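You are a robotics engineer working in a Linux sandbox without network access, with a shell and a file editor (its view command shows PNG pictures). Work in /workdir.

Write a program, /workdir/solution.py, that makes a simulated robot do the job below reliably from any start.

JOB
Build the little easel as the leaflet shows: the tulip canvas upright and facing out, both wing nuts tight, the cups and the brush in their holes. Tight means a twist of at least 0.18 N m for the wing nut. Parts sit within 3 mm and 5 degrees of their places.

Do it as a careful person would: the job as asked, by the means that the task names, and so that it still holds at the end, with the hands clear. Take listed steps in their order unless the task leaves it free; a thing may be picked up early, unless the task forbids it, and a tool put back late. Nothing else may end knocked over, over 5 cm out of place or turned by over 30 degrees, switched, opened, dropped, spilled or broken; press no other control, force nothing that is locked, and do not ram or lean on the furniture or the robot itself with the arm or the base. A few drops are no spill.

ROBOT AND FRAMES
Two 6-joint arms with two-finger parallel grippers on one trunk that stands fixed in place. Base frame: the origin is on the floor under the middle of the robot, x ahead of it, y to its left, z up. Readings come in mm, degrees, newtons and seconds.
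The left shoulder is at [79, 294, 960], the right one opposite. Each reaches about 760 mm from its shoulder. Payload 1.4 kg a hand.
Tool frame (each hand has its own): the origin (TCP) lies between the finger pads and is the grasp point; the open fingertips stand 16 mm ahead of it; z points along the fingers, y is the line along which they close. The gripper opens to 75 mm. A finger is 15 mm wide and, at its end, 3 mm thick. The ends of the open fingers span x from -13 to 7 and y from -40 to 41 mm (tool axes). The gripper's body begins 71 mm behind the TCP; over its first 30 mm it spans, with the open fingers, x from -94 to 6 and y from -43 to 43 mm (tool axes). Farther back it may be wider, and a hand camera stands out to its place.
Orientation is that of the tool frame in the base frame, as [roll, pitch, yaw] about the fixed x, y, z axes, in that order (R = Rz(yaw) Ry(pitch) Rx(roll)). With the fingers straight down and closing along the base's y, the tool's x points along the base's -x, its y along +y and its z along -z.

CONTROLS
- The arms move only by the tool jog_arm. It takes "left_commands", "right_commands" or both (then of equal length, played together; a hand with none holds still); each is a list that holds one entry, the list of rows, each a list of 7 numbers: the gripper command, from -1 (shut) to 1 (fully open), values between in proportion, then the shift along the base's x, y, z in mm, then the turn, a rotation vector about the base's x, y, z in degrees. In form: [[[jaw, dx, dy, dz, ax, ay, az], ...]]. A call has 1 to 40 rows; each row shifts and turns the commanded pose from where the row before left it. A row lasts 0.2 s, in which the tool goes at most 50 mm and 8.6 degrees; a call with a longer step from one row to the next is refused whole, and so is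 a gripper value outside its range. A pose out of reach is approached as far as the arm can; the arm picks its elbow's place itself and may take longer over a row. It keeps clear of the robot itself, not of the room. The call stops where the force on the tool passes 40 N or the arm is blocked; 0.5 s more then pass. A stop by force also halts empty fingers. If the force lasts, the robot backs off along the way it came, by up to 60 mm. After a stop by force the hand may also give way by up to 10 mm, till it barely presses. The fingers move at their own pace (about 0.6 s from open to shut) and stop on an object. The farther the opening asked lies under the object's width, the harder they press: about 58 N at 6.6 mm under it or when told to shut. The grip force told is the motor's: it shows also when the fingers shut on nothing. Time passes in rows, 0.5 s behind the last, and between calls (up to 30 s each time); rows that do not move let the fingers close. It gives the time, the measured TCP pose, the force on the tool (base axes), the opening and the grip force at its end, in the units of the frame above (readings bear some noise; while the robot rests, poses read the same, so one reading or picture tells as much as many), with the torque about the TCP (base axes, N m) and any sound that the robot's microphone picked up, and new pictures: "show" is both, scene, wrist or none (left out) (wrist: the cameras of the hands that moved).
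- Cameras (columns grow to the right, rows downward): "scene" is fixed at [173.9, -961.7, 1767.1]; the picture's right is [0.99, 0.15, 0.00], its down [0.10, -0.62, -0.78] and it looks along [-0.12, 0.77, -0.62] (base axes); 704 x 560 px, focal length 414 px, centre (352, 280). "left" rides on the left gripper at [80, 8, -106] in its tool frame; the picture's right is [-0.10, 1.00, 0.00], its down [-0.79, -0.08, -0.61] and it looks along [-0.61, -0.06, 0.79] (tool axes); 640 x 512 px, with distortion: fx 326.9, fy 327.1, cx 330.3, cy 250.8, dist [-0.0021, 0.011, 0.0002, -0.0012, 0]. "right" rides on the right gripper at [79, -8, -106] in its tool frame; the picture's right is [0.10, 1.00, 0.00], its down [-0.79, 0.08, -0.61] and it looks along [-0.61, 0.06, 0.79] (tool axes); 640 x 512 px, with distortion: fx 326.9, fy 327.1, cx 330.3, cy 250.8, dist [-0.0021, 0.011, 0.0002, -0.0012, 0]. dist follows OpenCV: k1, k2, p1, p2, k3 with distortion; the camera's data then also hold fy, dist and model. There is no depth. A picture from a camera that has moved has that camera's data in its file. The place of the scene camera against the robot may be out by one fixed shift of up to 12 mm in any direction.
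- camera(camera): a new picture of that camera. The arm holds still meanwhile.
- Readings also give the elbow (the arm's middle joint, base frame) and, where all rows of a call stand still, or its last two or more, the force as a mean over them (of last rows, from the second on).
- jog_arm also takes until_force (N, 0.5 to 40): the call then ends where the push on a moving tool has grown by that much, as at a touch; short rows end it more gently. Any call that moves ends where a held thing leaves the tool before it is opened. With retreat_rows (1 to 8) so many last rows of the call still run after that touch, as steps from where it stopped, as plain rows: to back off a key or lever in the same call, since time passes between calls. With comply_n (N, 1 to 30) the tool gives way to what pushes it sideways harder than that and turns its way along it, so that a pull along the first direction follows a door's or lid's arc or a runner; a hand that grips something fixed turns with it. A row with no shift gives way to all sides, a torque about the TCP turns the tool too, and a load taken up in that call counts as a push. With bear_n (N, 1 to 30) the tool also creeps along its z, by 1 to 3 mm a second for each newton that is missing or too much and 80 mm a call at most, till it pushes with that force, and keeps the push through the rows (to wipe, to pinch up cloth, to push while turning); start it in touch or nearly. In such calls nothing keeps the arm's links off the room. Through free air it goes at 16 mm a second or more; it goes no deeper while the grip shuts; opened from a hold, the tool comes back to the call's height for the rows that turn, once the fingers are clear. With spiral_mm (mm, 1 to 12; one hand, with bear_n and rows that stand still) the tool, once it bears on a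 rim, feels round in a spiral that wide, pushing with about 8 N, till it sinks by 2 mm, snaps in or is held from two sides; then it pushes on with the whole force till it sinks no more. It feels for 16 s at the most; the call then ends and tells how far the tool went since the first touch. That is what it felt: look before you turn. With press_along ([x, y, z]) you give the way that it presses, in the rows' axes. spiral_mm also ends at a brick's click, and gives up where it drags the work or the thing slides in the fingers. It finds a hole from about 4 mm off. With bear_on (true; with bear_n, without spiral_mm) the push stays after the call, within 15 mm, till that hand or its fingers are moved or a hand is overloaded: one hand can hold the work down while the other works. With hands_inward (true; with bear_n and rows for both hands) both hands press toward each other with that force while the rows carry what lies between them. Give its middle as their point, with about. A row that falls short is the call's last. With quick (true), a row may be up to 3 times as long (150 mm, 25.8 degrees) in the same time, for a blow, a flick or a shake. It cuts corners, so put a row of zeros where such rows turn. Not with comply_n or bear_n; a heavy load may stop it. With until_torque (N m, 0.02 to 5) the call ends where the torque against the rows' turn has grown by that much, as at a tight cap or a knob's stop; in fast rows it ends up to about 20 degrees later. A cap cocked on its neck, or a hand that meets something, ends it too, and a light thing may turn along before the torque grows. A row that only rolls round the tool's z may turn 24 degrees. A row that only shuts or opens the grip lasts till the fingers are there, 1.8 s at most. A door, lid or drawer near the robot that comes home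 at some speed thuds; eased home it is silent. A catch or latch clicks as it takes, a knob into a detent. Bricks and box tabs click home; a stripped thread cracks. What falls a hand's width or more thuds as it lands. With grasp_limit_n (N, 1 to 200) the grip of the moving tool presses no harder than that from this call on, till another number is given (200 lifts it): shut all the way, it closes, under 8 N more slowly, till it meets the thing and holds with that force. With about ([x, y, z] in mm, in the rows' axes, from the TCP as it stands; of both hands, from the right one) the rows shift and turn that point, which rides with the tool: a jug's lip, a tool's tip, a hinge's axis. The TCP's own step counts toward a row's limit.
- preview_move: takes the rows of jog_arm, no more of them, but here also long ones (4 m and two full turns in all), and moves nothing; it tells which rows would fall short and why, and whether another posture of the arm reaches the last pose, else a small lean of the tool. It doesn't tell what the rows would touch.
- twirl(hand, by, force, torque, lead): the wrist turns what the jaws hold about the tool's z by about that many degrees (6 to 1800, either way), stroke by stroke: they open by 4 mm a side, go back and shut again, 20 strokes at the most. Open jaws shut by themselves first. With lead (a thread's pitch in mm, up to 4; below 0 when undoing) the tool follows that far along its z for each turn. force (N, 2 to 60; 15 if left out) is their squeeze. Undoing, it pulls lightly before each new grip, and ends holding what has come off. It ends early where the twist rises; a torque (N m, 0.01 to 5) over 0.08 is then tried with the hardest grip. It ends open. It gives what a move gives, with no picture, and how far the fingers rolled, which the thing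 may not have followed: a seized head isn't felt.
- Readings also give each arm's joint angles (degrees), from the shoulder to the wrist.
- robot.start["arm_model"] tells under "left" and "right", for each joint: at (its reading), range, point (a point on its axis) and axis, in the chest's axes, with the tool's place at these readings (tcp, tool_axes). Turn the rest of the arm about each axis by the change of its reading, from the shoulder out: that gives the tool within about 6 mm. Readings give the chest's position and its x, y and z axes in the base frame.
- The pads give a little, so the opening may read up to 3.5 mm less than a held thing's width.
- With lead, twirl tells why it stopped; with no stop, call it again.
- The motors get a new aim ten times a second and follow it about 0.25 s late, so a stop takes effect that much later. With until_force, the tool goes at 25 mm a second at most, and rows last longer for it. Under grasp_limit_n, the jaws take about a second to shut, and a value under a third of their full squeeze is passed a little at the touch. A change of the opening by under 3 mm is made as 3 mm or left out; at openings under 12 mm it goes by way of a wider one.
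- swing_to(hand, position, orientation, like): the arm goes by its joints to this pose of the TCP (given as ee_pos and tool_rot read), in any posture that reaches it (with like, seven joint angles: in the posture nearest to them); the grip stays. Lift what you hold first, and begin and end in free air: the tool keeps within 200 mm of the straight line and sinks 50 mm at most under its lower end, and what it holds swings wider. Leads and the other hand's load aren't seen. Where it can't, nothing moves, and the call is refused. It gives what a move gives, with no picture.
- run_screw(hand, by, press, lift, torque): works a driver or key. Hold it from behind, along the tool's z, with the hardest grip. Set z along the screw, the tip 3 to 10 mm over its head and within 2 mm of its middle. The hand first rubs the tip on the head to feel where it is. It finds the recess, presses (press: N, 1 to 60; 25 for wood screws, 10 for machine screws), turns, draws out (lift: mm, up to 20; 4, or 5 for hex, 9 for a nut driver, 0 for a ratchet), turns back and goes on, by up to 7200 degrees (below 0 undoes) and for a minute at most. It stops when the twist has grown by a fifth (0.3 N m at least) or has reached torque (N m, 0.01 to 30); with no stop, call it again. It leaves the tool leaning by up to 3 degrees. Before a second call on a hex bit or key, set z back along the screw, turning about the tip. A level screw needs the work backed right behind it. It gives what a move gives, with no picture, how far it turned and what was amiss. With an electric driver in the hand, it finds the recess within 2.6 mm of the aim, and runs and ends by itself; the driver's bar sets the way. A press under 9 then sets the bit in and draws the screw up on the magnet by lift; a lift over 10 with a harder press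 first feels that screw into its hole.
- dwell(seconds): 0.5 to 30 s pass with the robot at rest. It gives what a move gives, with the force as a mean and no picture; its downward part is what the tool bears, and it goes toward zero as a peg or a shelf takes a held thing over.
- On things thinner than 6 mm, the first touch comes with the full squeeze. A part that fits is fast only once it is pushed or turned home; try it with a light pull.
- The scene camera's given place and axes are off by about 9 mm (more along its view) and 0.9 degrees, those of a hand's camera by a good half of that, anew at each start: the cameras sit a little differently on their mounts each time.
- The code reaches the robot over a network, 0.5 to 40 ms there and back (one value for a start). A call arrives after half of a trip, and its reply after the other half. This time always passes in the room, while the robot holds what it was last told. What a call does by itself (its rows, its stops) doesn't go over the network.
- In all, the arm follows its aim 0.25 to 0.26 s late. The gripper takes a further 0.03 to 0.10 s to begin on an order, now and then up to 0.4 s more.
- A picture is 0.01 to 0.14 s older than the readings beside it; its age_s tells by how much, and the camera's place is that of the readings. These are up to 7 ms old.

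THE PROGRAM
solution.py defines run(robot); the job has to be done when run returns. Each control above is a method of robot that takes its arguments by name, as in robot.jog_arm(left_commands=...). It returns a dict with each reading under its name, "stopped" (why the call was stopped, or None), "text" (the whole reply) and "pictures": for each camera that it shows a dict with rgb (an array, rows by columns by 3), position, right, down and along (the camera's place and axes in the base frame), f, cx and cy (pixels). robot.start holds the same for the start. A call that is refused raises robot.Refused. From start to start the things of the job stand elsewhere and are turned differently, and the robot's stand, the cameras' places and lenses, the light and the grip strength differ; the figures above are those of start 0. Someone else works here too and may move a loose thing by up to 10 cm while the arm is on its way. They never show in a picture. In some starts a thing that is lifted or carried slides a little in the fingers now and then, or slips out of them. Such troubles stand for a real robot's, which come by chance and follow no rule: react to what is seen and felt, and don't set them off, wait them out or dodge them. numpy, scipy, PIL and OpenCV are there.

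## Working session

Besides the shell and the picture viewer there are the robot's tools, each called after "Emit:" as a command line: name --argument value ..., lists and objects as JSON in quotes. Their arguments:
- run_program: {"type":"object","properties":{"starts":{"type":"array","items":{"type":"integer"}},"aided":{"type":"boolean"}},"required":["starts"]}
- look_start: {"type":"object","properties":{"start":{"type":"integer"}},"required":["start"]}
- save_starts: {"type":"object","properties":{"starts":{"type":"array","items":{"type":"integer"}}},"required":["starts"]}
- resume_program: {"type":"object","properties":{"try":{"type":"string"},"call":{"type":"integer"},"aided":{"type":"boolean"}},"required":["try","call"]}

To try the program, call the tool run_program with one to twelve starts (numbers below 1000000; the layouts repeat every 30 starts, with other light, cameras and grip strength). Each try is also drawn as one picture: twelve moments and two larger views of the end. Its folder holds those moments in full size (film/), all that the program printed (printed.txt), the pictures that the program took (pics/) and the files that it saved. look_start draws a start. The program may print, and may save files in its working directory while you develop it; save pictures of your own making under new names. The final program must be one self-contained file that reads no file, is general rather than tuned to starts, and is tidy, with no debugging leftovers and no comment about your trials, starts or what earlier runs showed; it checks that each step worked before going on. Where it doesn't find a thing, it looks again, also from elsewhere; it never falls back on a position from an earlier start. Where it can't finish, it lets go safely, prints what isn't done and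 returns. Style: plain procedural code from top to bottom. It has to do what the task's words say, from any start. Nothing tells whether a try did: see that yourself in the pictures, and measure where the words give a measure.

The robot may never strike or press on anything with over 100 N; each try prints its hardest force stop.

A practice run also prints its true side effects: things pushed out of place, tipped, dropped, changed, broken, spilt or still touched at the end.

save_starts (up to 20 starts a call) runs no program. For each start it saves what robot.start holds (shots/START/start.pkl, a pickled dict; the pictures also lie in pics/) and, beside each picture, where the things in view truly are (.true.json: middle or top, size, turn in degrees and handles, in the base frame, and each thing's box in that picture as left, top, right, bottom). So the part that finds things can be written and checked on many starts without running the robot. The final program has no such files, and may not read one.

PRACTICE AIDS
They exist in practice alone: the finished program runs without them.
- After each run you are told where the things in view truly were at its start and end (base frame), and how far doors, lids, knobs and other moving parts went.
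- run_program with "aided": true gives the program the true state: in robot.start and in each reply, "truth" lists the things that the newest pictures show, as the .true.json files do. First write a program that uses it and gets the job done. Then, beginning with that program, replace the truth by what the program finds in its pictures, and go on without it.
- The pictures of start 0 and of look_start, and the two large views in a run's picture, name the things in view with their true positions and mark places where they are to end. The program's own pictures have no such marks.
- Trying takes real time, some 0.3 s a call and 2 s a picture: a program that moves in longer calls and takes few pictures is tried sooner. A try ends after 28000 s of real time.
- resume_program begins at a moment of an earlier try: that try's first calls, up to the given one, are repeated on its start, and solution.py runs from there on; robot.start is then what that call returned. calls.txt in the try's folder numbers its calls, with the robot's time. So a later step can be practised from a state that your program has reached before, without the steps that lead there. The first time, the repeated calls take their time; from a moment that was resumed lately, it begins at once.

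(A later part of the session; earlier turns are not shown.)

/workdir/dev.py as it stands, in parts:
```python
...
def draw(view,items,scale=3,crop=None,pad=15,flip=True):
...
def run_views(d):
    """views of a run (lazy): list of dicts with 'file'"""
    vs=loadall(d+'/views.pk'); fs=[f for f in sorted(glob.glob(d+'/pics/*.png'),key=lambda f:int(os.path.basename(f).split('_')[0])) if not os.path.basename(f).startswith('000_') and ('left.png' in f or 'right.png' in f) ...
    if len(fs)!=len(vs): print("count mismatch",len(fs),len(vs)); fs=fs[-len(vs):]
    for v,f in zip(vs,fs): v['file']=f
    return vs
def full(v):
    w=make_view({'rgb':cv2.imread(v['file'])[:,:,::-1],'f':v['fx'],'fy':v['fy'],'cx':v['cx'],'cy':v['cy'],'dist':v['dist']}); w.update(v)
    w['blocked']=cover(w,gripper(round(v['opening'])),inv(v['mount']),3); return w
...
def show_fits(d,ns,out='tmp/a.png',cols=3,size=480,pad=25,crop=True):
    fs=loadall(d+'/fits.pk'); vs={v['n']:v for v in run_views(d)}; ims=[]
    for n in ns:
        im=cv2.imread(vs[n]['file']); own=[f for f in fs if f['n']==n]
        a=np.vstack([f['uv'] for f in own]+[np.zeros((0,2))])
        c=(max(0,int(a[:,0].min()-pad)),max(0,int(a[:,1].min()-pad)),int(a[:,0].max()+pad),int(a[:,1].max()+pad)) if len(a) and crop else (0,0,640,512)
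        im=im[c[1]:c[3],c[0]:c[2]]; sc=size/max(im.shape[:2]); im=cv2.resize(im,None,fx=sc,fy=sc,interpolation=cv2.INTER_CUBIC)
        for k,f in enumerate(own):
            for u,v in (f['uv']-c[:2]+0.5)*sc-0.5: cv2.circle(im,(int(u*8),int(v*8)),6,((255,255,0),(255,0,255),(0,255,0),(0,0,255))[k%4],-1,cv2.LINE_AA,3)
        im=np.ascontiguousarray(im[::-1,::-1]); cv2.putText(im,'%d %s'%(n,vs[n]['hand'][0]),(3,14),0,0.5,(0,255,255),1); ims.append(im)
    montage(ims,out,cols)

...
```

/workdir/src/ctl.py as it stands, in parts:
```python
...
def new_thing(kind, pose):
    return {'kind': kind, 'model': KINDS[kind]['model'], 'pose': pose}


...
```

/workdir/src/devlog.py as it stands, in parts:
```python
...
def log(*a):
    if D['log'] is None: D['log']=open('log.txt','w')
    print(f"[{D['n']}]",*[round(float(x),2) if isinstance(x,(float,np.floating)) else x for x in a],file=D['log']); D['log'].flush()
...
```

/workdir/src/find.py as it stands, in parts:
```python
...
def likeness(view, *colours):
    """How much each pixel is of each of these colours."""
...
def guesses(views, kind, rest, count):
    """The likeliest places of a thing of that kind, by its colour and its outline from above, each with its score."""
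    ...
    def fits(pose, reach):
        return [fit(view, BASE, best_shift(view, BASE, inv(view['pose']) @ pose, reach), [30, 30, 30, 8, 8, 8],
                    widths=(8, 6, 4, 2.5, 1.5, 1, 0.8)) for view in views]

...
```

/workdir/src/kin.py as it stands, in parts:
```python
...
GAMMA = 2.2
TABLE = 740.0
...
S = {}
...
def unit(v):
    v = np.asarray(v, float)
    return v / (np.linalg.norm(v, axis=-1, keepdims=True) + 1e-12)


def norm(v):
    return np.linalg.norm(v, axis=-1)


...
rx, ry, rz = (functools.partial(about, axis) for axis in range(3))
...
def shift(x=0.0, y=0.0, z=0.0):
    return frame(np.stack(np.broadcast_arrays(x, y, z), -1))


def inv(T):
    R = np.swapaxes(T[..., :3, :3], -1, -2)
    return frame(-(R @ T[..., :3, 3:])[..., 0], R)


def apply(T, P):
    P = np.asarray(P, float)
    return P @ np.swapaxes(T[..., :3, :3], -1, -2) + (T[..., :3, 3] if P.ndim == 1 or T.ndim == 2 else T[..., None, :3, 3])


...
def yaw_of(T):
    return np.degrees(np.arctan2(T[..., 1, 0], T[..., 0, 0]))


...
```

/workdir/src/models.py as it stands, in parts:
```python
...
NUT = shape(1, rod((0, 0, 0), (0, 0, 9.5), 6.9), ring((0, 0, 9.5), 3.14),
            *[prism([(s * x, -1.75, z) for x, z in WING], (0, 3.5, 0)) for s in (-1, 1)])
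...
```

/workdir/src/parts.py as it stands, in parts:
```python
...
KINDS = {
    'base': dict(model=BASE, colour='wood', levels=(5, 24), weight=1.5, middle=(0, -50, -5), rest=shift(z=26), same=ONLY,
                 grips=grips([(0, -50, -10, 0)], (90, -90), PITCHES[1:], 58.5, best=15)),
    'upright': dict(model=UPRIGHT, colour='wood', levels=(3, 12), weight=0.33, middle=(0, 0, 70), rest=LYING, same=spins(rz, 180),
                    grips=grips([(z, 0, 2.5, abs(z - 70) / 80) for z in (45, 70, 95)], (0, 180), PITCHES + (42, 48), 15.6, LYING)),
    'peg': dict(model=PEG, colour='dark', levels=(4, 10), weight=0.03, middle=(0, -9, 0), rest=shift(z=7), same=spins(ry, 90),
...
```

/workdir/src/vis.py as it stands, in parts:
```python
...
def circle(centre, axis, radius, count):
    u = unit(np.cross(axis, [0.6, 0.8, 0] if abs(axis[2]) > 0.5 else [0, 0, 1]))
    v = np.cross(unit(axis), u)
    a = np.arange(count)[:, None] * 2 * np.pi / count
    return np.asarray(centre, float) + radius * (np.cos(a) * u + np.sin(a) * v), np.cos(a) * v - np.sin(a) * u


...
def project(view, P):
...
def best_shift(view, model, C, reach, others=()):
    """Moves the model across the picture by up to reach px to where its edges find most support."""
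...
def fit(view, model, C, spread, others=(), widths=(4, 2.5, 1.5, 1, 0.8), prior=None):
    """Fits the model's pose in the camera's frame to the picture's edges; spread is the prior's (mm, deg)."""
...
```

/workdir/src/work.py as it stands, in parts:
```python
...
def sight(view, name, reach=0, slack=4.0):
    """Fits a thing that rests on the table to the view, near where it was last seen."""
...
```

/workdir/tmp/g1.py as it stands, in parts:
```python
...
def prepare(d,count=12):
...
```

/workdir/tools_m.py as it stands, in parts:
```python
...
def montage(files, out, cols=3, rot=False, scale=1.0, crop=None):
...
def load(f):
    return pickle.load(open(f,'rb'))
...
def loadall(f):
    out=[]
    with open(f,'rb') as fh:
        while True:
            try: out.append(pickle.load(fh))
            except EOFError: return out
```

View /workdir/tmp/a.png

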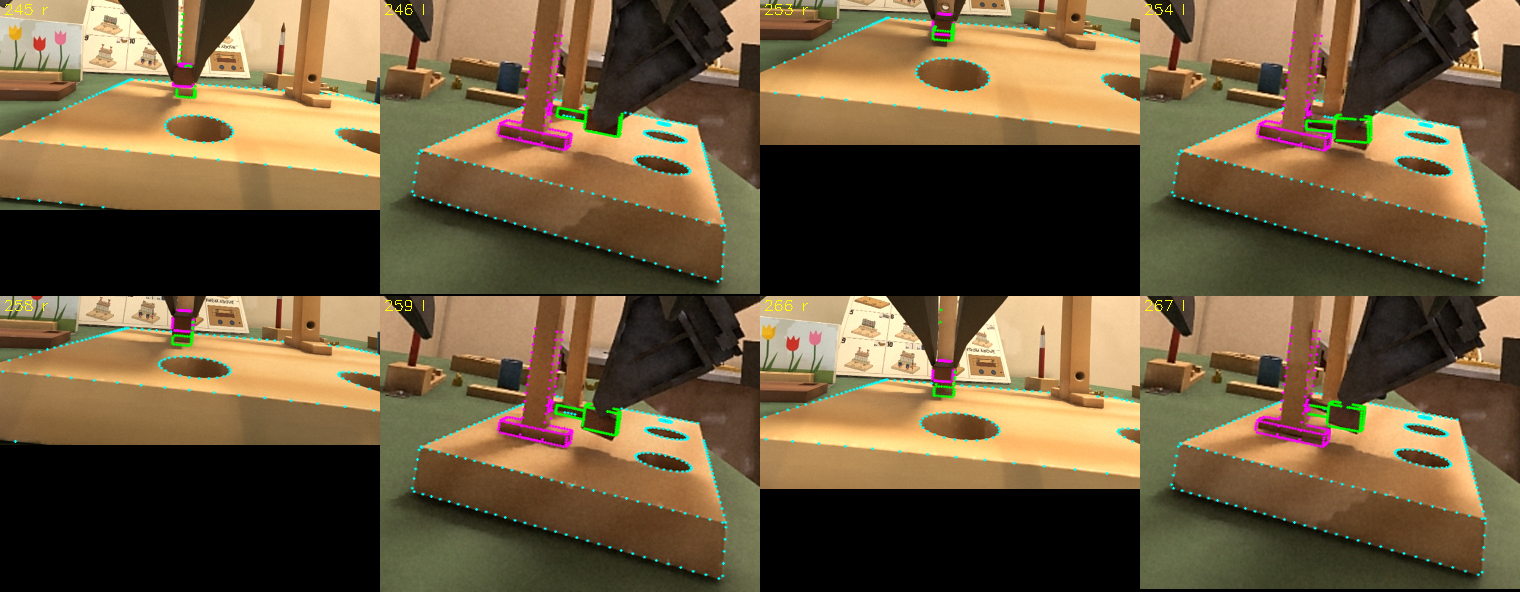

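```bash
cd /workdir && for d in runs/04[0-3]_*; do [ -f $d/log.txt ] && grep -A1 "slid in the hand" $d/log.txt | grep -v "^--" | paste - - | sed "s|^|${d#runs/} |" | sed -E 's/\t\[[0-9]+\] +fit held ([a-z]+ ?[0-9]?) n.*/ \1/' | cut -c1-150; done | head -40; echo; python - <<'E'
import re,glob,collections,numpy as np
# watcher supports by kind in line_up
st=collections.defaultdict(list)
for d in glob.glob('/workdir/runs/043_*'):
    L=open(d+'/log.txt').read().split('\n')
    for a,b in zip(L,L[1:]):
        m=re.match(r'\[(\d+)\]   fit ([a-z]+)( \d)? n (\d+) sup ([\d.]+)',a)
        if m and 'line_up' in b and m.group(2) not in('held','mate','base'):
            st[m.group(2)].append((float(m.group(5)),int(m.group(4)),d[-3:],m.group(1)))
for k,v in st.items():
    s=np.array([x[0] for x in v]); print(k,len(s),np.percentile(s,[5,10,25,50,90]).round(2),[x for x in sorted(v) if x[2]!='t98'][:5])
E
```

```text
040_start0 [270] slid in the hand 0.37 0.93 [ 1.82 -0.01 -3.18  0.01  5.   -0.02] peg 1
040_start15 [958] slid in the hand 0.38 0.74 [-2.41 -0.65  0.22  1.28  7.99  1.75] nut 2
040_start15 [967] slid in the hand 0.48 0.71 [-1.26  0.8   1.05  0.51 12.97  0.26] nut 2
040_start15 [1032] slid in the hand 0.54 0.75 [-1.16  0.02 -2.58 -0.91  7.64 -1.04] nut 2
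040_start15 [1557] slid in the hand 0.65 0.81 [-0.46 -0.62 -0.52  0.21 12.01  0.43] nut 2
040_start15 [1575] slid in the hand 0.68 0.85 [-2.2  -0.03  1.65  1.71  0.62  1.  ] nut 2
040_start15 [1593] slid in the hand 0.37 0.66 [-5.23  1.39  6.22  0.49  2.6  -0.08] nut 2
040_start18 [285] slid in the hand 0.5 1.0 [-0.68  0.01 -1.64 -0.01  6.3   0.01] peg 2
040_start5 [128] slid in the hand 0.44 0.82 [ 5.6   0.11  1.92  0.03 -0.98 -0.24] upright 2
040_start5 [546] slid in the hand 0.34 0.78 [-6.26 -0.16  0.47  0.27 -0.04  0.09] nut 2
043_start116 [254] slid in the hand 0.39 0.79 [ 5.43 -0.12  3.54  0.02  7.88 -0.  ] peg 1
043_start118 [992] slid in the hand 0.46 0.85 [-0.17 -0.35 -3.8   0.36 -1.51 -0.37] cup 1
043_start95 [240] slid in the hand 0.48 0.89 [ 1.66  0.05 -3.77  0.02  4.55  0.01] peg 1
043_start98 [317] slid in the hand 0.39 1.0 [-0.95  0.09 -1.7  -0.04  6.01  0.12] peg 1
043_start98 [1418] slid in the hand 0.49 0.84 [ 0.54 -0.02 -1.34  0.28 -6.15 -0.21] cup 2
043_start98 [1473] slid in the hand 0.65 0.82 [-0.11 -0.01 -0.58 -0.39 -5.01  0.31] cup 2
043_start98 [1554] slid in the hand 0.54 0.74 [ 2.26  0.15  0.34  0.15 -7.82 -0.08] cup 2

upright 37 [0.66 0.7  0.72 0.76 0.82] [(0.6, 223, '118', '96'), (0.64, 217, '119', '230'), (0.67, 199, '116', '213'), (0.7, 203, '110', '139'), (0.7, 203, 't91', '207')]
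peg 65 [0.48 0.53 0.7  0.77 0.84] [(0.46, 143, '116', '259'), (0.48, 113, '118', '283'), (0.48, 131, '116', '267'), (0.48, 146, '116', '254'), (0.49, 123, '116', '275')]
ledge 11 [0.82 0.83 0.83 0.86 0.91] [(0.8, 251, '118', '336'), (0.83, 256, 't91', '350'), (0.83, 288, '119', '431'), (0.83, 291, 't91', '354'), (0.84, 258, '118', '348')]
canvas 24 [0.73 0.75 0.8  0.85 0.91] [(0.65, 132, '119', '477'), (0.73, 128, '119', '494'), (0.74, 128, '119', '508'), (0.76, 128, '119', '513'), (0.78, 124, '119', '503')]
clamp 17 [0.75 0.76 0.76 0.8  0.84] [(0.76, 147, 't91', '417'), (0.76, 167, '107', '604'), (0.79, 136, '102', '399'), (0.79, 137, '102', '374'), (0.8, 155, '119', '558')]
crossbar 13 [0.69 0.72 0.8  0.81 0.92] [(0.65, 105, '107', '629'), (0.71, 106, '107', '632'), (0.77, 119, 't91', '450'), (0.8, 132, '118', '441'), (0.81, 132, '118', '437')]
washer 40 [0.49 0.54 0.6  0.7  0.9 ] [(0.47, 30, '119', '637'), (0.49, 36, '119', '619'), (0.49, 43, '107', '700'), (0.54, 59, '102', '497'), (0.56, 86, '102', '556')]
nut 45 [0.58 0.61 0.65 0.7  0.79] [(0.53, 100, '119', '705'), (0.58, 85, '118', '722'), (0.58, 93, '119', '711'), (0.6, 82, '118', '717'), (0.61, 79, 't91', '558')]
cup 95 [0.71 0.73 0.78 0.82 0.87] [(0.73, 83, '107', '1109'), (0.74, 85, 't91', '957'), (0.76, 66, '118', '961'), (0.77, 64, '118', '925'), (0.77, 65, '118', '907')]
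brush 14 [0.85 0.87 0.88 0.95 0.98] [(0.84, 49, '107', '1194'), (0.86, 49, '107', '1186'), (0.88, 49, '107', '1178'), (0.88, 49, '119', '1153'), (0.88, 51, '118', '1026')]
```

```bash
cd /workdir && for d in runs/04[0-3]_*; do [ -f $d/log.txt ] && echo ${d#runs/} $(grep -E "twisted|entered.*|=== FIT" $d/log.txt | awk '/=== FIT/{p=($4=="peg"); if(p) printf "| "} p&&/twisted/{printf "%s ", $4} p&&/entered/{printf "e "}'); done | cut -c1-150; python - <<'E'
import json,pickle,numpy as np
t=[x for x in json.load(open('/workdir/shots/10/pics/000_scene.true.json')).get('things',[])] if False else None
import glob
f=glob.glob('/workdir/shots/10/pics/*scene*.true.json')[0]; j=json.load(open(f)); j=j if isinstance(j,list) else j[list(j)[0]]
for x in j: print(x['name'],np.round(x.get('centre',x.get('top'))))
E
grep -E "^\[(4[0-9]|[0-9]|[1-3][0-9])\] (locate|base|things)" runs/043_start100/log.txt | cut -c1-120 | head -20
```

```text
040_start0 | e 4.28 7.09 | e 7.31
040_start10
040_start12
040_start15 | e 4.94 5.93 7.41 | e 4.06 5.39 7.38
040_start18 | e 6.36 | e e 3.07 2.85 4.38
040_start23 | e 7.79 | e 5.58 8.16
040_start29 | e 7.71 | e 8.23
040_start5 | e 5.45 7.5 | e 5.41 7.18
041_start0
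042_start23
043_start100
043_start102 | e 6.06 | e 7.45
043_start107 | e 2.04 1.56 1.33 e 7.81 | | | e 5.13 6.18
043_start110 | e 4.65 6.28 | e 5.46 7.7
043_start116 | e -0.22 e 3.46 3.48 3.94 | e 5.08 7.2
043_start118 | e 6.12 | e 5.7 6.95
043_start119 | e e 4.34 6.0 | e 6.04
043_start91 | e 5.45 7.71 | e 5.02 6.75
043_start95 | e e 5.55 8.27 | e 8.41
043_start98 | e 6.34 | e 5.47 5.71 5.93
[44] base [470.  68.] -85.0 [(122, np.float32(0.55)), (87, np.float32(0.43)), (221, np.float32(0.91)), (200, np.float32(
[44] base [470.43  67.92] -85.72 [(122, np.float32(0.52)), (87, np.float32(0.42)), (221, np.float32(0.92)), (200, np.flo
[44] base [470.43  67.96] -85.72 [(122, np.float32(0.51)), (87, np.float32(0.42)), (221, np.float32(0.92)), (200, np.flo
[44] locate leaflet [0.86 0.69] [0.86 0.67] [0.86 0.67] [0.86 0.65]
[44] locate ledge [0.81 1.26] [0.81 0.99] [0.81 0.99] [0.44 1.26]
[44] locate rack [0.69 1.23] [0.69 0.96] [0.66 0.91] [0.29 1.23]
[44] locate clamp [0.65 1.14] [0.65 0.96] [0.65 0.89] [0.46 1.14]
[44] locate upright 1 [0.7  1.37] [0.64 1.43] [0.69 1.24] [0.64 1.28]
[44] locate upright 2 [0.64 1.43] [0.64 1.28] [0.64 1.13] [0.64 1.08]
[44] locate crossbar [0.91 1.02] [0.91 1.02] [0.81 1.22] [0.81 1.22]
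[44] locate stand [0.78 0.85] [0.78 0.85] [0.78 0.67] [0.78 0.67]
[44] locate cup 1 [0.8  1.32] [0.79 1.32] [0.81 1.27] [0.81 1.27]
[44] locate cup 2 [0.81 1.27] [0.81 1.27] [0.25 0.65] [0.23 0.65]
[44] locate peg 1 [0.66 1.34] [0.68 1.11] [0.65 0.96] [0.44 1.34]
[44] locate peg 2 [0.68 1.11] [0.55 0.81] [0.32 1.11] [0.28 0.81]
[44] locate nut 1 [0.59 0.76] [0.58 0.76] [0.32 0.55] [0.3  0.55]
[44] locate nut 2 [0.59 0.76] [0.58 0.76] [0.32 0.55] [0.3  0.55]
[44] locate nut 1 [0.59 0.76] [0.58 0.76] [0.32 0.55] [0.3  0.55]
[46] locate nut 1 [0.68 1.01] [0.68 1.01] [0.32 0.55] [0.3  0.55]
[46] locate nut 2 [0.32 0.55] [0.3  0.55] [0.18 0.82] [0.18 0.82]Traceback (most recent call last):
  File "<stdin>", line 5, in <module>
TypeError: 'float' object is not iterable
```

```bash
cd /workdir && python - <<'E'
exec(open('dev.py').read())
vs=run_views('runs/043_start100')
nuts={}
for v in vs:
    for t in v['truth'] or []:
        if 'nut' in t['name'] or 'peg' in t['name'] or 'upright' in t['name'] or 'cup' in t['name']: nuts[t['name']]=np.array(t['centre'])
print({k:v.round() for k,v in nuts.items()})
th,_=pickle.load(open('layouts/10.pk','rb')); print({k:v['pose'][:2,3].round() for k,v in th.items()})
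ims=[]
for v in vs:
    names=[t['name'] for t in v['truth'] or [] if 'nut' in t['name']]
    print(v['n'],v['hand'][0],v['pose'][:3,3].round(),names) if len(names) else None
E
```

```text
{'easel upright': array([230., 369., 748.]), 'ledge peg': array([339.,  66., 747.]), 'dipper cup': array([ 537., -236.,  761.]), 'wing nut': array([194.,  53., 748.])}
{'base': array([471.,  69.]), 'leaflet': array([608.,  85.]), 'ledge': array([ 438., -345.]), 'rack': array([ 465., -131.]), 'brush': array([ 465., -131.]), 'washer 1': array([ 465., -186.]), 'washer 2': array([ 465., -231.]), 'clamp': array([364., 350.]), 'upright 1': array([222., 287.]), 'upright 2': array([304., 254.]), 'crossbar': array([ 268., -131.]), 'stand': array([475., 310.]), 'canvas': array([475., 310.]), 'cup 1': array([ 322., -222.]), 'cup 2': array([ 538., -237.]), 'peg 1': array([338.,  66.]), 'peg 2': array([269.,  62.]), 'nut 1': array([194.,  53.]), 'nut 2': array([170., 121.])}
14 l [ 221.  339. 1111.] ['wing nut']
16 l [ 308.  278. 1101.] ['wing nut', 'wing nut']
18 l [ 319.  224. 1074.] ['wing nut']
22 l [ 240.  136. 1101.] ['wing nut']
25 r [ 163. -438. 1091.] ['wing nut']
27 r [ 163. -438. 1091.] ['wing nut']
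29 r [ 163. -438. 1090.] ['wing nut']
31 r [ 230. -518. 1092.] ['wing nut']
33 r [ 283. -369. 1079.] ['wing nut']
35 r [ 220. -338. 1101.] ['wing nut']
37 r [ 309. -280. 1092.] ['wing nut', 'wing nut']
39 r [ 319. -223. 1065.] ['wing nut', 'wing nut']
41 r [ 290. -148. 1079.] ['wing nut']
43 r [ 239. -137. 1091.] ['wing nut', 'wing nut']
46 r [238. -23. 945.] ['wing nut', 'wing nut']
48 r [340. 138. 906.] ['wing nut', 'wing nut']
51 l [356. 103. 826.] ['wing nut', 'wing nut']
66 r [ 380. -405. 1022.] ['wing nut', 'wing nut']
```

```bash
cd /workdir && python - <<'E'
exec(open('dev.py').read())
vs={v['n']:v for v in run_views('runs/043_start100')}
ims=[]
for n in (16,22,37,43,46,48,51,66):
    v=vs[n]; im=cv2.imread(v['file'])
    for t in v['truth']:
        if 'nut' in t['name']:
            uv=project(v,apply(inv(v['pose']),np.array([t['centre']],float)))[0]; cv2.circle(im,tuple(np.int32(uv).tolist()),22,(0,0,255),1); print(n,np.round(t['centre']),uv.round())
    im=cv2.resize(im[::-1,::-1],None,fx=.6,fy=.6); cv2.putText(im,str(n),(3,14),0,.5,(0,255,255)); ims.append(im)
montage(ims,'tmp/a.png',4)
E
```

```text
16 [170. 121. 748.] [227. 180.]
16 [194.  53. 748.] [260. 226.]
22 [194.  53. 748.] [217. -19.]
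37 [170. 121. 748.] [391. 320.]
37 [194.  53. 748.] [384. 289.]
43 [170. 121. 748.] [612.  59.]
43 [194.  53. 748.] [537.  51.]
46 [170. 121. 748.] [371. 192.]
46 [194.  53. 748.] [290. 154.]
48 [170. 121. 748.] [381. 159.]
48 [194.  53. 748.] [497. 118.]
51 [170. 121. 748.] [-13820. -30205.]
51 [194.  53. 748.] [-38116. -37203.]
66 [170. 121. 748.] [637. 496.]
66 [194.  53. 748.] [615. 461.]
```

View /workdir/tmp/a.png

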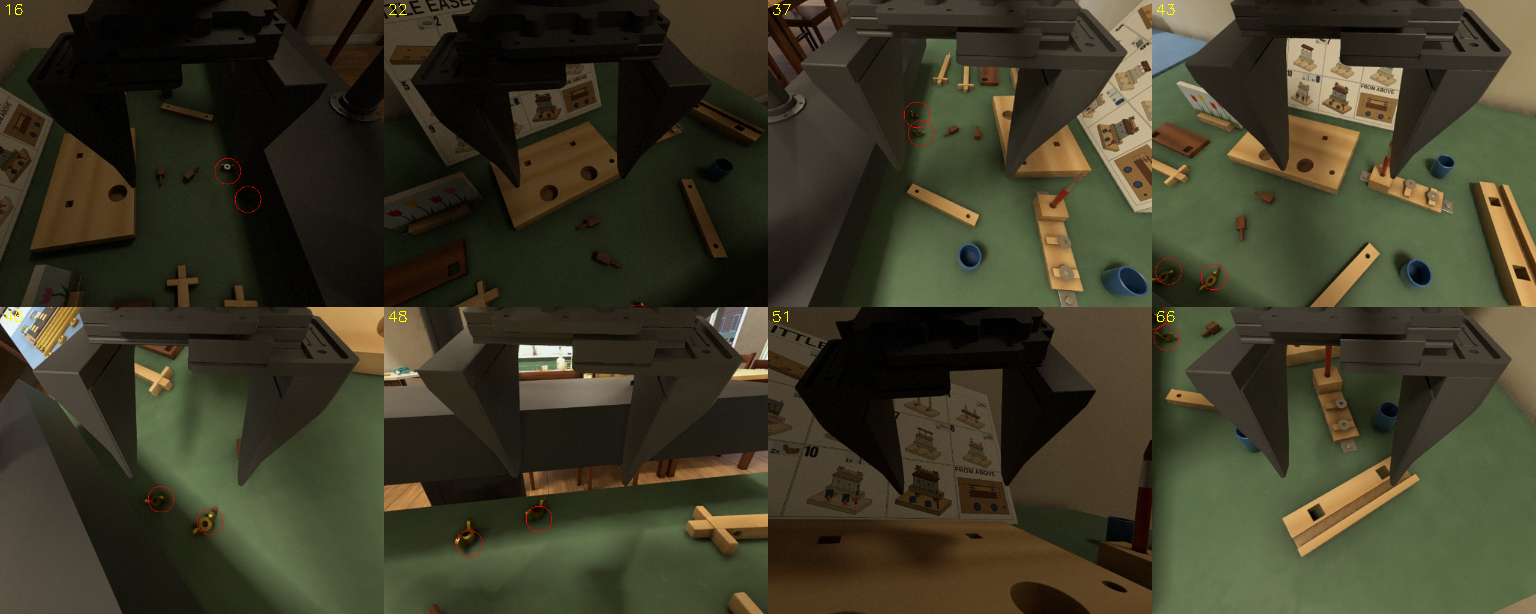

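```bash
cd /workdir && python - <<'E'
exec(open('dev.py').read())
vs={v['n']:v for v in run_views('runs/043_start100')}
ims=[]
for n,c in ((43,(575,55)),(46,(330,175)),(48,(440,140)),(16,(243,203))):
    v=vs[n]; im=cv2.imread(v['file']); w=full(v)
    sl=(slice(max(c[1]-55,0),c[1]+55),slice(c[0]-85,c[0]+85))
    a=(255*(im[sl]/255.)**0.55).astype(np.uint8)
    L=likeness(w,'brass','table'); b=np.dstack([0*L[...,0],L[...,1],L[...,0]])[sl]*255
    ims+=[cv2.resize(x[::-1,::-1].astype(np.uint8),(680,440),interpolation=cv2.INTER_CUBIC) for x in (a,b)]
montage([cv2.resize(i,None,fx=.55,fy=.55) for i in ims],'tmp/a.png',4)
E
sed -n 1,258p src/vis.py | grep -n "^def " 
```

```text
3:def solid(points):
10:def outline(corners, closed=True):
16:def window(x0, x1, y0, y1, z):
20:def block(x0, x1, y0, y1, z0, z1):
26:def prism(corners, offset):
32:def circle(centre, axis, radius, count):
39:def ring(centre, radius, axis=(0, 0, 1)):
43:def rod(a, b, radius, ends=(0, 1)):
50:def shape(step, *pieces):
69:def joined(*members):
78:def hidden(points, eye, solids, margin):
89:def project(view, P):
98:def sample(image, uv):
106:def make_view(picture):
117:def contour(view, model, C, others=()):
144:def image_edges(view, C, points, tangents):
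150:def strength(view, uv, normal):
156:def find_edges(view, uv, normal, reach):
166:def slope(view, C, points, normal):
174:def best_shift(view, model, C, reach, others=()):
192:def fit(view, model, C, spread, others=(), widths=(4, 2.5, 1.5, 1, 0.8), prior=None):
219:def cover(view, model, C, grow=0, mask=None):
234:def fit_views(items, C, spread, widths=(3, 2, 1.5, 1, 0.8)):
245:def find_mount(hand, views):
```

View /workdir/tmp/a.png

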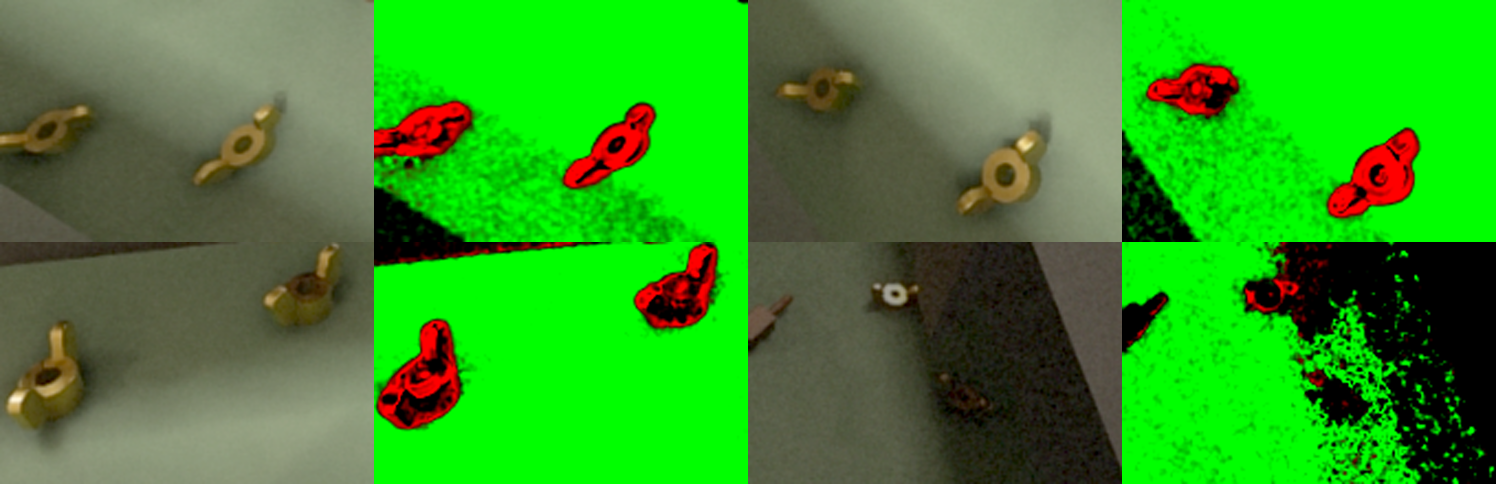

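```bash
cd /workdir && ls *.py; grep -l "learn_from_base" *.py tmp/*.py; sed -n 98,232p src/vis.py
```

```text
dev.py
fake.py
jc.py
lg.py
lint.py
sf.py
sim.py
solution.py
tools_m.py
zoom.py
solution.py
tmp/c6.py
tmp/g1.py
tmp/solution_040.py
tmp/solution_043.py
def sample(image, uv):
    flat = uv.reshape(-1, 2).astype(np.float32)
    size = len(flat)
    flat = np.vstack([flat, np.zeros((-size % 1000, 2), np.float32)]).reshape(-1, 1000, 2)
    out = cv2.remap(image, flat, None, cv2.INTER_LINEAR, borderMode=cv2.BORDER_REPLICATE)
    return out.reshape(-1, *image.shape[2:])[:size].reshape(*uv.shape[:-1], *image.shape[2:])


def make_view(picture):
    rgb = np.asarray(picture['rgb'])
    light = (cv2.GaussianBlur(np.float32(rgb), (0, 0), 0.7) / 255) ** GAMMA
    level = cv2.GaussianBlur(light.mean(2), (0, 0), 2.5)[..., None] + 0.16 ** GAMMA
    gx = cv2.Scharr(light, -1, 1, 0) / 32 / level / GAMMA
    gy = cv2.Scharr(light, -1, 0, 1) / 32 / level / GAMMA
    return {'rgb': rgb, 'gx': gx, 'gy': gy, 'fx': picture['f'], 'fy': picture.get('fy', picture['f']),
            'cx': picture['cx'], 'cy': picture['cy'], 'dist': picture.get('dist', np.zeros(5)),
            'blocked': np.zeros(rgb.shape[:2], np.uint8)}


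def contour(view, model, C, others=()):
    """The model's visible edge points and tangents (model frame) for its pose C in the camera's frame."""
    eye = inv(C)[:3, 3]
    points, tangents, ids = [model['points']], [model['tangents']], [model['ids']]
    for k, (a, b, radius) in enumerate(model['rods']):
        axis, length = unit(b - a), np.linalg.norm(b - a)
        away = (eye - a) - axis * ((eye - a) @ axis)
        c = min(radius / (np.linalg.norm(away) + 1e-9), 1)
        t = np.linspace(1, length - 1, int(np.clip(length / model['step'], 5, 30)))[:, None]
        for sign in (-1, 1):
            points.append(a + t * axis + radius * (c * unit(away) + sign * np.sqrt(1 - c * c) * np.cross(axis, unit(away))))
            tangents.append(axis + 0 * t)
            ids.append(np.full(len(t), 1000 + 2 * k + (sign > 0)))
    points, tangents, ids = np.vstack(points), np.vstack(tangents), np.concatenate(ids)
    P = apply(C, points)
    uv = project(view, P)
    height, width = view['blocked'].shape
    keep = (P[:, 2] > 20) & (uv > 4).all(1) & (uv < [width - 5, height - 5]).all(1)
    keep &= np.linalg.norm(np.cross(tangents, unit(points - eye)), axis=1) > 0.2
    keep[keep] = ~hidden(points[keep], eye, model['solids'], -0.15)
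    for other, D in others:
        back = inv(D)
        keep[keep] = ~hidden(apply(back, P[keep]), back[:3, 3], other['solids'], other.get('margin', -0.15))
    keep[keep] = view['blocked'][uv[keep, 1].astype(int), uv[keep, 0].astype(int)] == 0
    return points[keep], tangents[keep], ids[keep]


def image_edges(view, C, points, tangents):
    uv = project(view, apply(C, points))
    along = unit(project(view, apply(C, points + 0.2 * tangents)) - uv)
    return uv, np.stack([-along[:, 1], along[:, 0]], 1)


def strength(view, uv, normal):
    gx, gy = sample(view['gx'], uv), sample(view['gy'], uv)
    nx, ny = np.float32(normal[..., :1]), np.float32(normal[..., 1:])
    return [np.sqrt(np.einsum('...k,...k', part, part) / 3) for part in (gx * nx + gy * ny, gy * nx - gx * ny)]


def find_edges(view, uv, normal, reach):
    """For each point the offsets (px) and weights of the picture's edges along its normal."""
    s = np.arange(-reach - 1, reach + 1.01, 1.0)
    across, along = strength(view, uv[:, None] + s[:, None] * normal[:, None], normal[:, None])
    a, b, c = across[:, :-2], across[:, 1:-1], across[:, 2:]
    peak = (b > a) & (b >= c) & (b > 1.5 * along[:, 1:-1])
    offsets = s[1:-1] + np.clip(0.5 * (a - c) / np.minimum(a - 2 * b + c, -1e-9), -0.5, 0.5)
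    return offsets, peak * np.clip((b - 0.012) / 0.07, 0, 1)


def slope(view, C, points, normal):
    """How the points' offsets along their normals change with a shift (mm) and turn (deg) in the model's frame."""
    P = apply(C, points)
    gx, gy = view['fx'] * normal[:, 0] / P[:, 2], view['fy'] * normal[:, 1] / P[:, 2]
    g = np.stack([gx, gy, -(gx * P[:, 0] + gy * P[:, 1]) / P[:, 2]], 1) @ C[:3, :3]
    return np.hstack([g, np.radians(np.cross(points, g))])


def best_shift(view, model, C, reach, others=()):
    """Moves the model across the picture by up to reach px to where its edges find most support."""
    points, tangents, _ = contour(view, model, C, others)
    if len(points) < 8:
        return C
    pick = slice(None, None, max(1, len(points) // 150))
    uv, normal = image_edges(view, C, points[pick], tangents[pick])
    s = np.arange(-reach, reach + 0.1, 1.5)
    shifts = np.stack(np.meshgrid(s, s), -1).reshape(-1, 2)
    across, along = strength(view, uv + shifts[:, None], normal)
    score = np.clip(across - along, 0, 0.1).mean(1) * (1 - 0.15 * (shifts ** 2).sum(1) / reach ** 2)
    du, dv = shifts[score.argmax()]
    middle = apply(C, points.mean(0))
    goal = middle + np.array([du / view['fx'], dv / view['fy'], 0]) * middle[2]
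    axis = np.cross(unit(middle), unit(goal))
    return frame(R=rot(np.degrees(axis))) @ C


def fit(view, model, C, spread, others=(), widths=(4, 2.5, 1.5, 1, 0.8), prior=None):
    """Fits the model's pose in the camera's frame to the picture's edges; spread is the prior's (mm, deg)."""
    prior = C if prior is None else prior
    hold = np.diag(1 / np.square(spread)) if np.ndim(spread) == 1 else spread
    result = {'C': C, 'support': 0.0, 'count': 0, 'info': np.zeros((6, 6))}
    for width in widths:
        points, tangents, ids = contour(view, model, C, others)
        if len(points) < 8:
            return result
        uv, normal = image_edges(view, C, points, tangents)
        offsets, weights = find_edges(view, uv, normal, int(2.5 * width + 1))
        J = slope(view, C, points, normal)
        away = untwist(inv(prior) @ C)
        x = np.zeros(6)
        for _ in range(4):
            w = weights * np.exp(-0.5 * ((offsets - (J @ x)[:, None]) / width) ** 2)
            total = w.sum(1)
            goal = (w * offsets).sum(1) / (total + 1e-9)
            trust = total / (total + 0.3)
            info = (J * trust[:, None]).T @ J / 2.0
            x = np.linalg.solve(info + hold, J.T @ (trust * goal) / 2.0 - hold @ away)
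        C = C @ twist(x)
    near = (np.minimum(2 * weights, 1) * (np.abs(offsets - (J @ x)[:, None]) < 1.3)).max(1)
    return {'C': C, 'support': near.mean(), 'count': len(points), 'info': info,
            'ids': ids, 'miss': goal - J @ x, 'trust': trust, 'J': J, 'points': points}


def cover(view, model, C, grow=0, mask=None):
    """The picture's pixels that the model's bodies cover."""
    mask = np.zeros(view['blocked'].shape, np.uint8) if mask is None else mask
    own = np.zeros_like(mask)
    for body in model['solids']:
        P = apply(C, body['corners'])
        if P[:, 2].min() > 5:
            uv = np.clip(project(view, P), -2000, 2500)
            cv2.fillConvexPoly(own, cv2.convexHull(np.round(uv * 4).astype(np.int32)), 1, shift=2)
    if grow:
        kernel = cv2.getStructuringElement(cv2.MORPH_ELLIPSE, (2 * abs(grow) + 1,) * 2)
        own = cv2.dilate(own, kernel) if grow > 0 else cv2.erode(own, kernel)
    return mask | own
```

```bash
cd /workdir && cat tmp/g1.py | cut -c1-200 | head -30; cat fake.py | cut -c1-200 | head -40
```

```text
# offline survey check: python tmp/g1.py DIR...
import sys,resource,time
exec(open('/workdir/dev.py').read())
for f in ('work','job'): exec(compile(open(f'src/{f}.py').read(),f'src/{f}.py','exec'))
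LOG=[]
def log(*a): LOG.append(a)
def log_fit(*a): pass
TRUE={'easel base':('base',(0,0,-13)),'easel upright':('upright',(0,0,82.5)),'ledge peg':('peg',(0,-1,0)),'canvas ledge':('ledge',(0,-10.25,13)),'tulip canvas':('canvas',(0,0,45)),
'canvas clamp':('clamp',(0,-14.6,6)),'easel crossbar':('crossbar',(0,0,6)),'washer':('washer',(0,0,1)),'wing nut':('nut',(0,0,8)),'dipper cup':('cup',(0,0,21)),'red paintbrush':('brush',(0,0,65))}
def prepare(d,count=12):
    vs=run_views(d); S.clear()
    S.update(sights=[],marks=[],errors={h:ARM_USUAL.copy() for h in SIDE},mount={},things={},held=None,blank={},doubts=set(),failed=[],keep_off=[],table=np.array([[100,-820],[860,840]]),prepared=0,don
    now={}
    for h in SIDE:
        P=posture(h,250,480,1000,30,10); now.update({h+'_ee_pos':P[:3,3],h+'_tool_rot':Rotation.from_matrix(P[:3,:3]).as_euler('xyz',degrees=True),h+'_opening':75})
    S['now']=now
    tr={}
    for v in vs:
        for t in v['truth'] or []: tr[(t['name'],tuple(t['centre']))]=t
    use=[]
    for h in SIDE:
        own=[v for v in vs if v['hand']==h]; S['mount'][h]=own[3]['mount']; use+=own[3:(9 if int(d[5:8])<37 else 10)]
    rest=[v for v in vs if not any(v is u for u in use) and v['n']>use[-1]['n']]
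    views=[full(v) for v in use]
    for v in views: v['pose']=camera_pose(v['hand'],v['q'])
    find_table(views); learn_from_base(views); find_table(views)
    return views,list(tr.values()),rest
def report(tr):
    b=[t for t in tr if t['name']=='easel base'][0]; Wt=shift(*b['centre'])@shift(z=13)@rz(b['yaw']); X=Wt@inv(S['things']['base']['pose']); out=[]
    for n,t in S['things'].items():
# offline kinematic stand-in, for planner tests
import sys,os,glob,time,pickle,json
os.chdir('/workdir')
FILES=['kin','vis','models','parts','devlog','ctl','plan','find','work','job']
for f in FILES:
    if os.path.exists(f'src/{f}.py'): exec(compile(open(f'src/{f}.py').read(),f'src/{f}.py','exec'))
from tools_m import *
VERB=[0]
def log(*a):
    if VERB[0]: print(*[round(float(x),2) if isinstance(x,(float,np.floating)) else x for x in a])
def log_call(*a): D['n']+=1
def log_fit(*a): pass
def log_truth(*a): pass
def checkpoint(**k): pass
class Fake:
    class Refused(Exception): pass
    def __init__(s,now): s.now=dict(now,stopped=None,text=''); s.start=s.now; s.width=0
    def jog_arm(s,**kw):
        s.now=dict(s.now)
        for h in SIDE:
            if h+'_commands' not in kw: continue
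            T=S['aim'][h].copy()
            for r in kw[h+'_commands'][0]:
                assert norm(np.array(r[1:4]))<=50 and norm(np.array(r[4:]))<=8.6,r
                T=frame(T[:3,3]+r[1:4],rot(r[4:])@T[:3,:3]); s.now['time']+=.2
            s.now[h+'_ee_pos']=T[:3,3].tolist(); s.now[h+'_tool_rot']=Rotation.from_matrix(T[:3,:3]).as_euler('xyz',degrees=True).tolist()
            s.now[h+'_opening']=max((r[0]+1)*37.5,s.width if r[0]==-1 else 0); s.now['time']+=.5
        return s.now
def look(hand):
    D['v']+=1; q=angles(hand); return dict(S['blank'][hand],hand=hand,q=q,opening=opening(hand),pose=camera_pose(hand,q),n=0)
def sight(view,name,*a,**k):
    S['robot'].width=KINDS[S['things'][name]['kind']]['grips'][0]['width']-.7; return dict(support=1,count=200,pose=S['things'][name]['pose'])
def sight_held(view,*a,**k): return dict(support=1,count=200,pose=S['held']['pose'])
def line_up(step,hands): D['v']+=len(hands); return 2
def resume(path):
    e=restore(None,path); S['robot']=Fake(S['now']); S['now']=S['robot'].now; return e

TRUE={'easel base':('base',(0,0,-13)),'easel upright':('upright',(0,0,82.5)),'ledge peg':('peg',(0,-1,0)),'canvas ledge':('ledge',(0,-10.25,13)),'tulip canvas':('canvas',(0,0,45)),
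'canvas clamp':('clamp',(0,-14.6,6)),'easel crossbar':('crossbar',(0,0,6)),'washer':('washer',(0,0,1)),'wing nut':('nut',(0,0,8)),'dipper cup':('cup',(0,0,21)),'red paintbrush':('brush',(0,0,65))}
def things_from_truth(tr):
```

```bash
cd /workdir && sed -n 30,60p tmp/g1.py | cut -c1-220; sed -i "s/prepared=0,don/riding=None,prepared=0,don/" tmp/g1.py; cat > tmp/g5.py <<'E'
src=open('tmp/g1.py').read(); exec(src[:src.index('def report')])
views,tr,rest=prepare('runs/043_start100')
more=[full(v) for v in rest[:2]]
def mv(picture,floor):
    rgb = np.asarray(picture['rgb'])
    light = (cv2.GaussianBlur(np.float32(rgb), (0, 0), 0.7) / 255) ** GAMMA
    level = cv2.GaussianBlur(light.mean(2), (0, 0), 2.5)[..., None] + floor ** GAMMA
    picture['gx'] = cv2.Scharr(light, -1, 1, 0) / 32 / level / GAMMA
    picture['gy'] = cv2.Scharr(light, -1, 0, 1) / 32 / level / GAMMA
nut=[t for t in tr if t['name']=='wing nut' and t['centre'][0]<180][0]; print(nut['centre'],nut['yaw'])
for floor in (.16,.1,.06):
  for v in views[-1:]+views[2:4]+more:
    mv(v,floor)
    S['things']['nut']=new_thing('nut',shift(*nut['centre'][:2],TABLE)@rz(nut['yaw']))
    r=sight(v,'nut',8)
    S['things']['nut']['pose']=shift(185,170,TABLE); r0=sight(v,'nut',8)
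    print(floor,v['n'],'median',np.median(v['rgb']),r['count'],round(r['support'],2),r['pose'][:3,3].round(),'empty',r0['count'],round(r0['support'],2))
del S['things']['nut']
for s,p in guesses(views+more,'nut',KINDS['nut']['rest'],4): print(round(s,2),p[0][:2,3],yaw_of(p[0]))
E
python tmp/g5.py
```

```text
    for n,t in S['things'].items():
        c=[(k,v[1]) for k,v in TRUE.items() if v[0]==t['kind']]
        if c:
            p=apply(X@t['pose'],c[0][1]); own=[q for q in tr if q['name']==c[0][0]]
            e=min([norm(p-q['centre']) for q in own]+[999])
            if e>(4 if t['kind']!='washer' else 14): out.append('%s off %.0f'%(n,e))
    return out
if __name__=='__main__':
  for d in sys.argv[1:]:
    t0=time.time(); LOG.clear(); views,tr,rest=prepare(d)
    for name in SOUGHT:
        locate(views,name)
        if name in S['things']: add_contents(name,views)
    print(d[5:],'missing',[n for n in SOUGHT if n not in S['things']],report(tr),S['table'].ravel(),'%.0fs %dMB'%(time.time()-t0,resource.getrusage(0).ru_maxrss/1000),flush=True)
    print('    ',' '.join('%s%.2f/%.2f'%(a[1][:3],*a[2]) for a in LOG if a[0]=='locate' and len(a)>2))
    b=[t for t in tr if t['name']=='easel base'][0]; print('    frame',S['things']['base']['pose'][:2,3]-b['centre'][:2], round(float(wrap(yaw_of(S['things']['base']['pose'])-b['yaw'])),2))
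[170.0, 121.0, 748.0] -42.0
0.16 43 median 71.0 171 0.3 [169. 122. 740.] empty 51 0.13
0.16 14 median 24.0 0 0.0 [170. 121. 740.] empty 0 0.0
0.16 16 median 20.0 229 0.01 [171. 118. 740.] empty 204 0.05
0.16 46 median 57.0 183 0.21 [171. 120. 740.] empty 180 0.14
0.16 48 median 44.0 187 0.15 [164. 115. 741.] empty 187 0.05
0.1 43 median 71.0 172 0.32 [169. 122. 740.] empty 48 0.22
0.1 14 median 24.0 0 0.0 [170. 121. 740.] empty 0 0.0
0.1 16 median 20.0 229 0.14 [181. 120. 740.] empty 205 0.17
0.1 46 median 57.0 184 0.26 [171. 120. 740.] empty 185 0.2
0.1 48 median 44.0 183 0.35 [166. 120. 740.] empty 187 0.09
0.06 43 median 71.0 172 0.35 [168. 120. 740.] empty 58 0.28
0.06 14 median 24.0 0 0.0 [170. 121. 740.] empty 0 0.0
0.06 16 median 20.0 229 0.28 [181. 121. 740.] empty 202 0.22
0.06 46 median 57.0 182 0.35 [168. 125. 741.] empty 187 0.21
0.06 48 median 44.0 183 0.38 [167. 120. 740.] empty 183 0.09
0.79 [188.  54.] 0.0
0.59 [240. 444.] 105.00000000000001
0.58 [336.  52.] 119.99999999999999
0.57 [280.  70.] 75.0
```

```bash
cd /workdir && cat >> tmp/g5.py <<'E'
print()
ims=[]
for floor in (.16,.09):
  for v in views[-1:]+more:
    mv(v,floor); out=[]
    for yaw in range(0,180,15):
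        S['things']['nut']=new_thing('nut',shift(*nut['centre'][:2],TABLE)@rz(yaw)); r=sight(v,'nut',8); out.append((r['support'],yaw,r))
    b=max(out,key=lambda o:o[0]); print(floor,v['n'],[round(float(o[0]),2) for o in out],b[1])
    w=dict(v,rgb=(255*(v['rgb']/255.)**.55)); ims.append(draw(w,[(NUT,b[2]['C'])],300))
montage(ims,'tmp/a.png',6)
E
python tmp/g5.py | tail -7
```

```text
0.16 43 [0.34, 0.43, 0.41, 0.38, 0.34, 0.34, 0.33, 0.45, 0.29, 0.28, 0.34, 0.33] 105
0.16 46 [0.3, 0.25, 0.19, 0.32, 0.23, 0.32, 0.43, 0.5, 0.37, 0.21, 0.23, 0.32] 105
0.16 48 [0.14, 0.12, 0.1, 0.14, 0.17, 0.14, 0.15, 0.17, 0.21, 0.14, 0.09, 0.15] 120
0.09 43 [0.43, 0.37, 0.49, 0.45, 0.4, 0.42, 0.33, 0.22, 0.28, 0.33, 0.44, 0.45] 30
0.09 46 [0.32, 0.44, 0.47, 0.25, 0.35, 0.28, 0.46, 0.48, 0.34, 0.24, 0.29, 0.35] 105
0.09 48 [0.32, 0.24, 0.26, 0.31, 0.27, 0.33, 0.39, 0.38, 0.44, 0.35, 0.31, 0.27] 120
```

View /workdir/tmp/a.png

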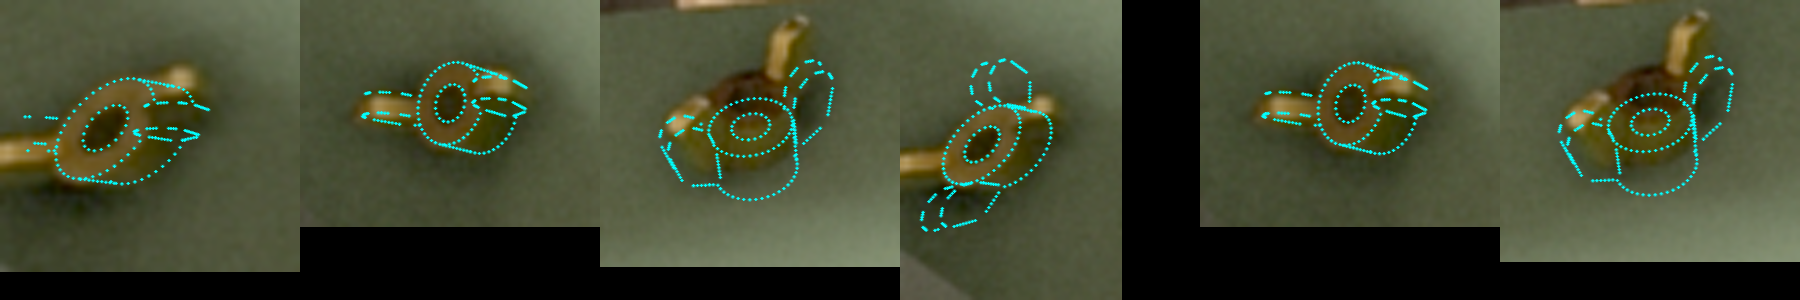

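```bash
cd /workdir && cat > tmp/g6.py <<'E'
exec(open('/workdir/dev.py').read())
import collections
def mv(p,floor,own):
    light = (cv2.GaussianBlur(np.float32(p['rgb']), (0, 0), 0.7) / 255) ** GAMMA
    level = cv2.GaussianBlur(light*own+(1-own)*light.mean(2,keepdims=True), (0, 0), 2.5) + floor ** GAMMA
    p['gx'] = cv2.Scharr(light, -1, 1, 0) / 32 / level / GAMMA
    p['gy'] = cv2.Scharr(light, -1, 0, 1) / 32 / level / GAMMA
VAR=[(.16,0),(.11,0),(.16,1),(.11,1),(.08,1)]
res=collections.defaultdict(list); rng=np.random.default_rng(0)
for d in sorted(glob.glob('runs/043_*'))+sorted(glob.glob('runs/040_*')):
    if not os.path.exists(d+'/fits.pk'): continue
    fs=loadall(d+'/fits.pk'); vs={v['n']:v for v in run_views(d)}
    L=open(d+'/log.txt').read().split('\n')
    grip=[int(l[1:l.index(']')]) for l in L if '] gripped ' in l]
    use=[]
    for g in grip:
        c=[f for f in fs if g-12<f['n']<g and f['name'].split()[0] in('nut','peg','washer')]
        if c: use.append(c[-1])
    for f in use[:8]:
        v=full(vs[f['n']]); kind=f['name'].split()[0]; m=KINDS[kind]['model']; row=[]
        negs=[f['C']@shift(*(32*unit(rng.normal(size=2))),0) for _ in range(3)]
        for var in VAR:
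            mv(v,*var)
            r=fit(v,m,f['C'],[2,2,1,.3,.3,4],(),(2.5,1.5,1,.8))
            ng=np.mean([fit(v,m,best_shift(v,m,C,10),[4,4,1,.3,.3,4],(),(6,4,2.5,1.5,1,.8))['support'] for C in negs])
            row.append((r['support'],ng,norm(r['C'][:3,3]-f['C'][:3,3])))
        res[kind,np.median(v['rgb'])<50].append(row)
for k,v in sorted(res.items()):
    v=np.array(v); print(k,len(v),'pos10',np.percentile(v[:,:,0],10,axis=0),'pos50',np.median(v[:,:,0],0),'neg90',np.percentile(v[:,:,1],90,axis=0),'shift',np.median(v[:,:,2],0))
E
OMP_NUM_THREADS=1 python tmp/g6.py
```

```text
('nut', np.False_) 34 pos10 [0.24 0.24 0.25 0.24 0.24] pos50 [0.64 0.66 0.67 0.71 0.73] neg90 [0.24 0.26 0.26 0.26 0.27] shift [0.58 0.57 0.46 0.47 0.48]
('nut', np.True_) 2 pos10 [0.8  0.81 0.82 0.83 0.84] pos50 [0.82 0.85 0.82 0.86 0.86] neg90 [0.16 0.21 0.16 0.18 0.23] shift [0.21 0.24 0.28 0.29 0.26]
('peg', np.False_) 58 pos10 [0.7  0.76 0.65 0.76 0.77] pos50 [0.82 0.85 0.81 0.85 0.87] neg90 [0.23 0.25 0.23 0.25 0.25] shift [0.59 0.61 0.57 0.56 0.63]
('peg', np.True_) 1 pos10 [0.83 0.88 0.88 0.94 0.94] pos50 [0.83 0.88 0.88 0.94 0.94] neg90 [0.21 0.23 0.2  0.23 0.18] shift [1.17 1.11 0.72 0.4  0.27]
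('washer', np.False_) 19 pos10 [0.77 0.77 0.85 0.86 0.87] pos50 [0.89 0.89 0.9  0.9  0.9 ] neg90 [0.3  0.3  0.28 0.29 0.3 ] shift [0.55 0.55 0.64 0.63 0.62]
```

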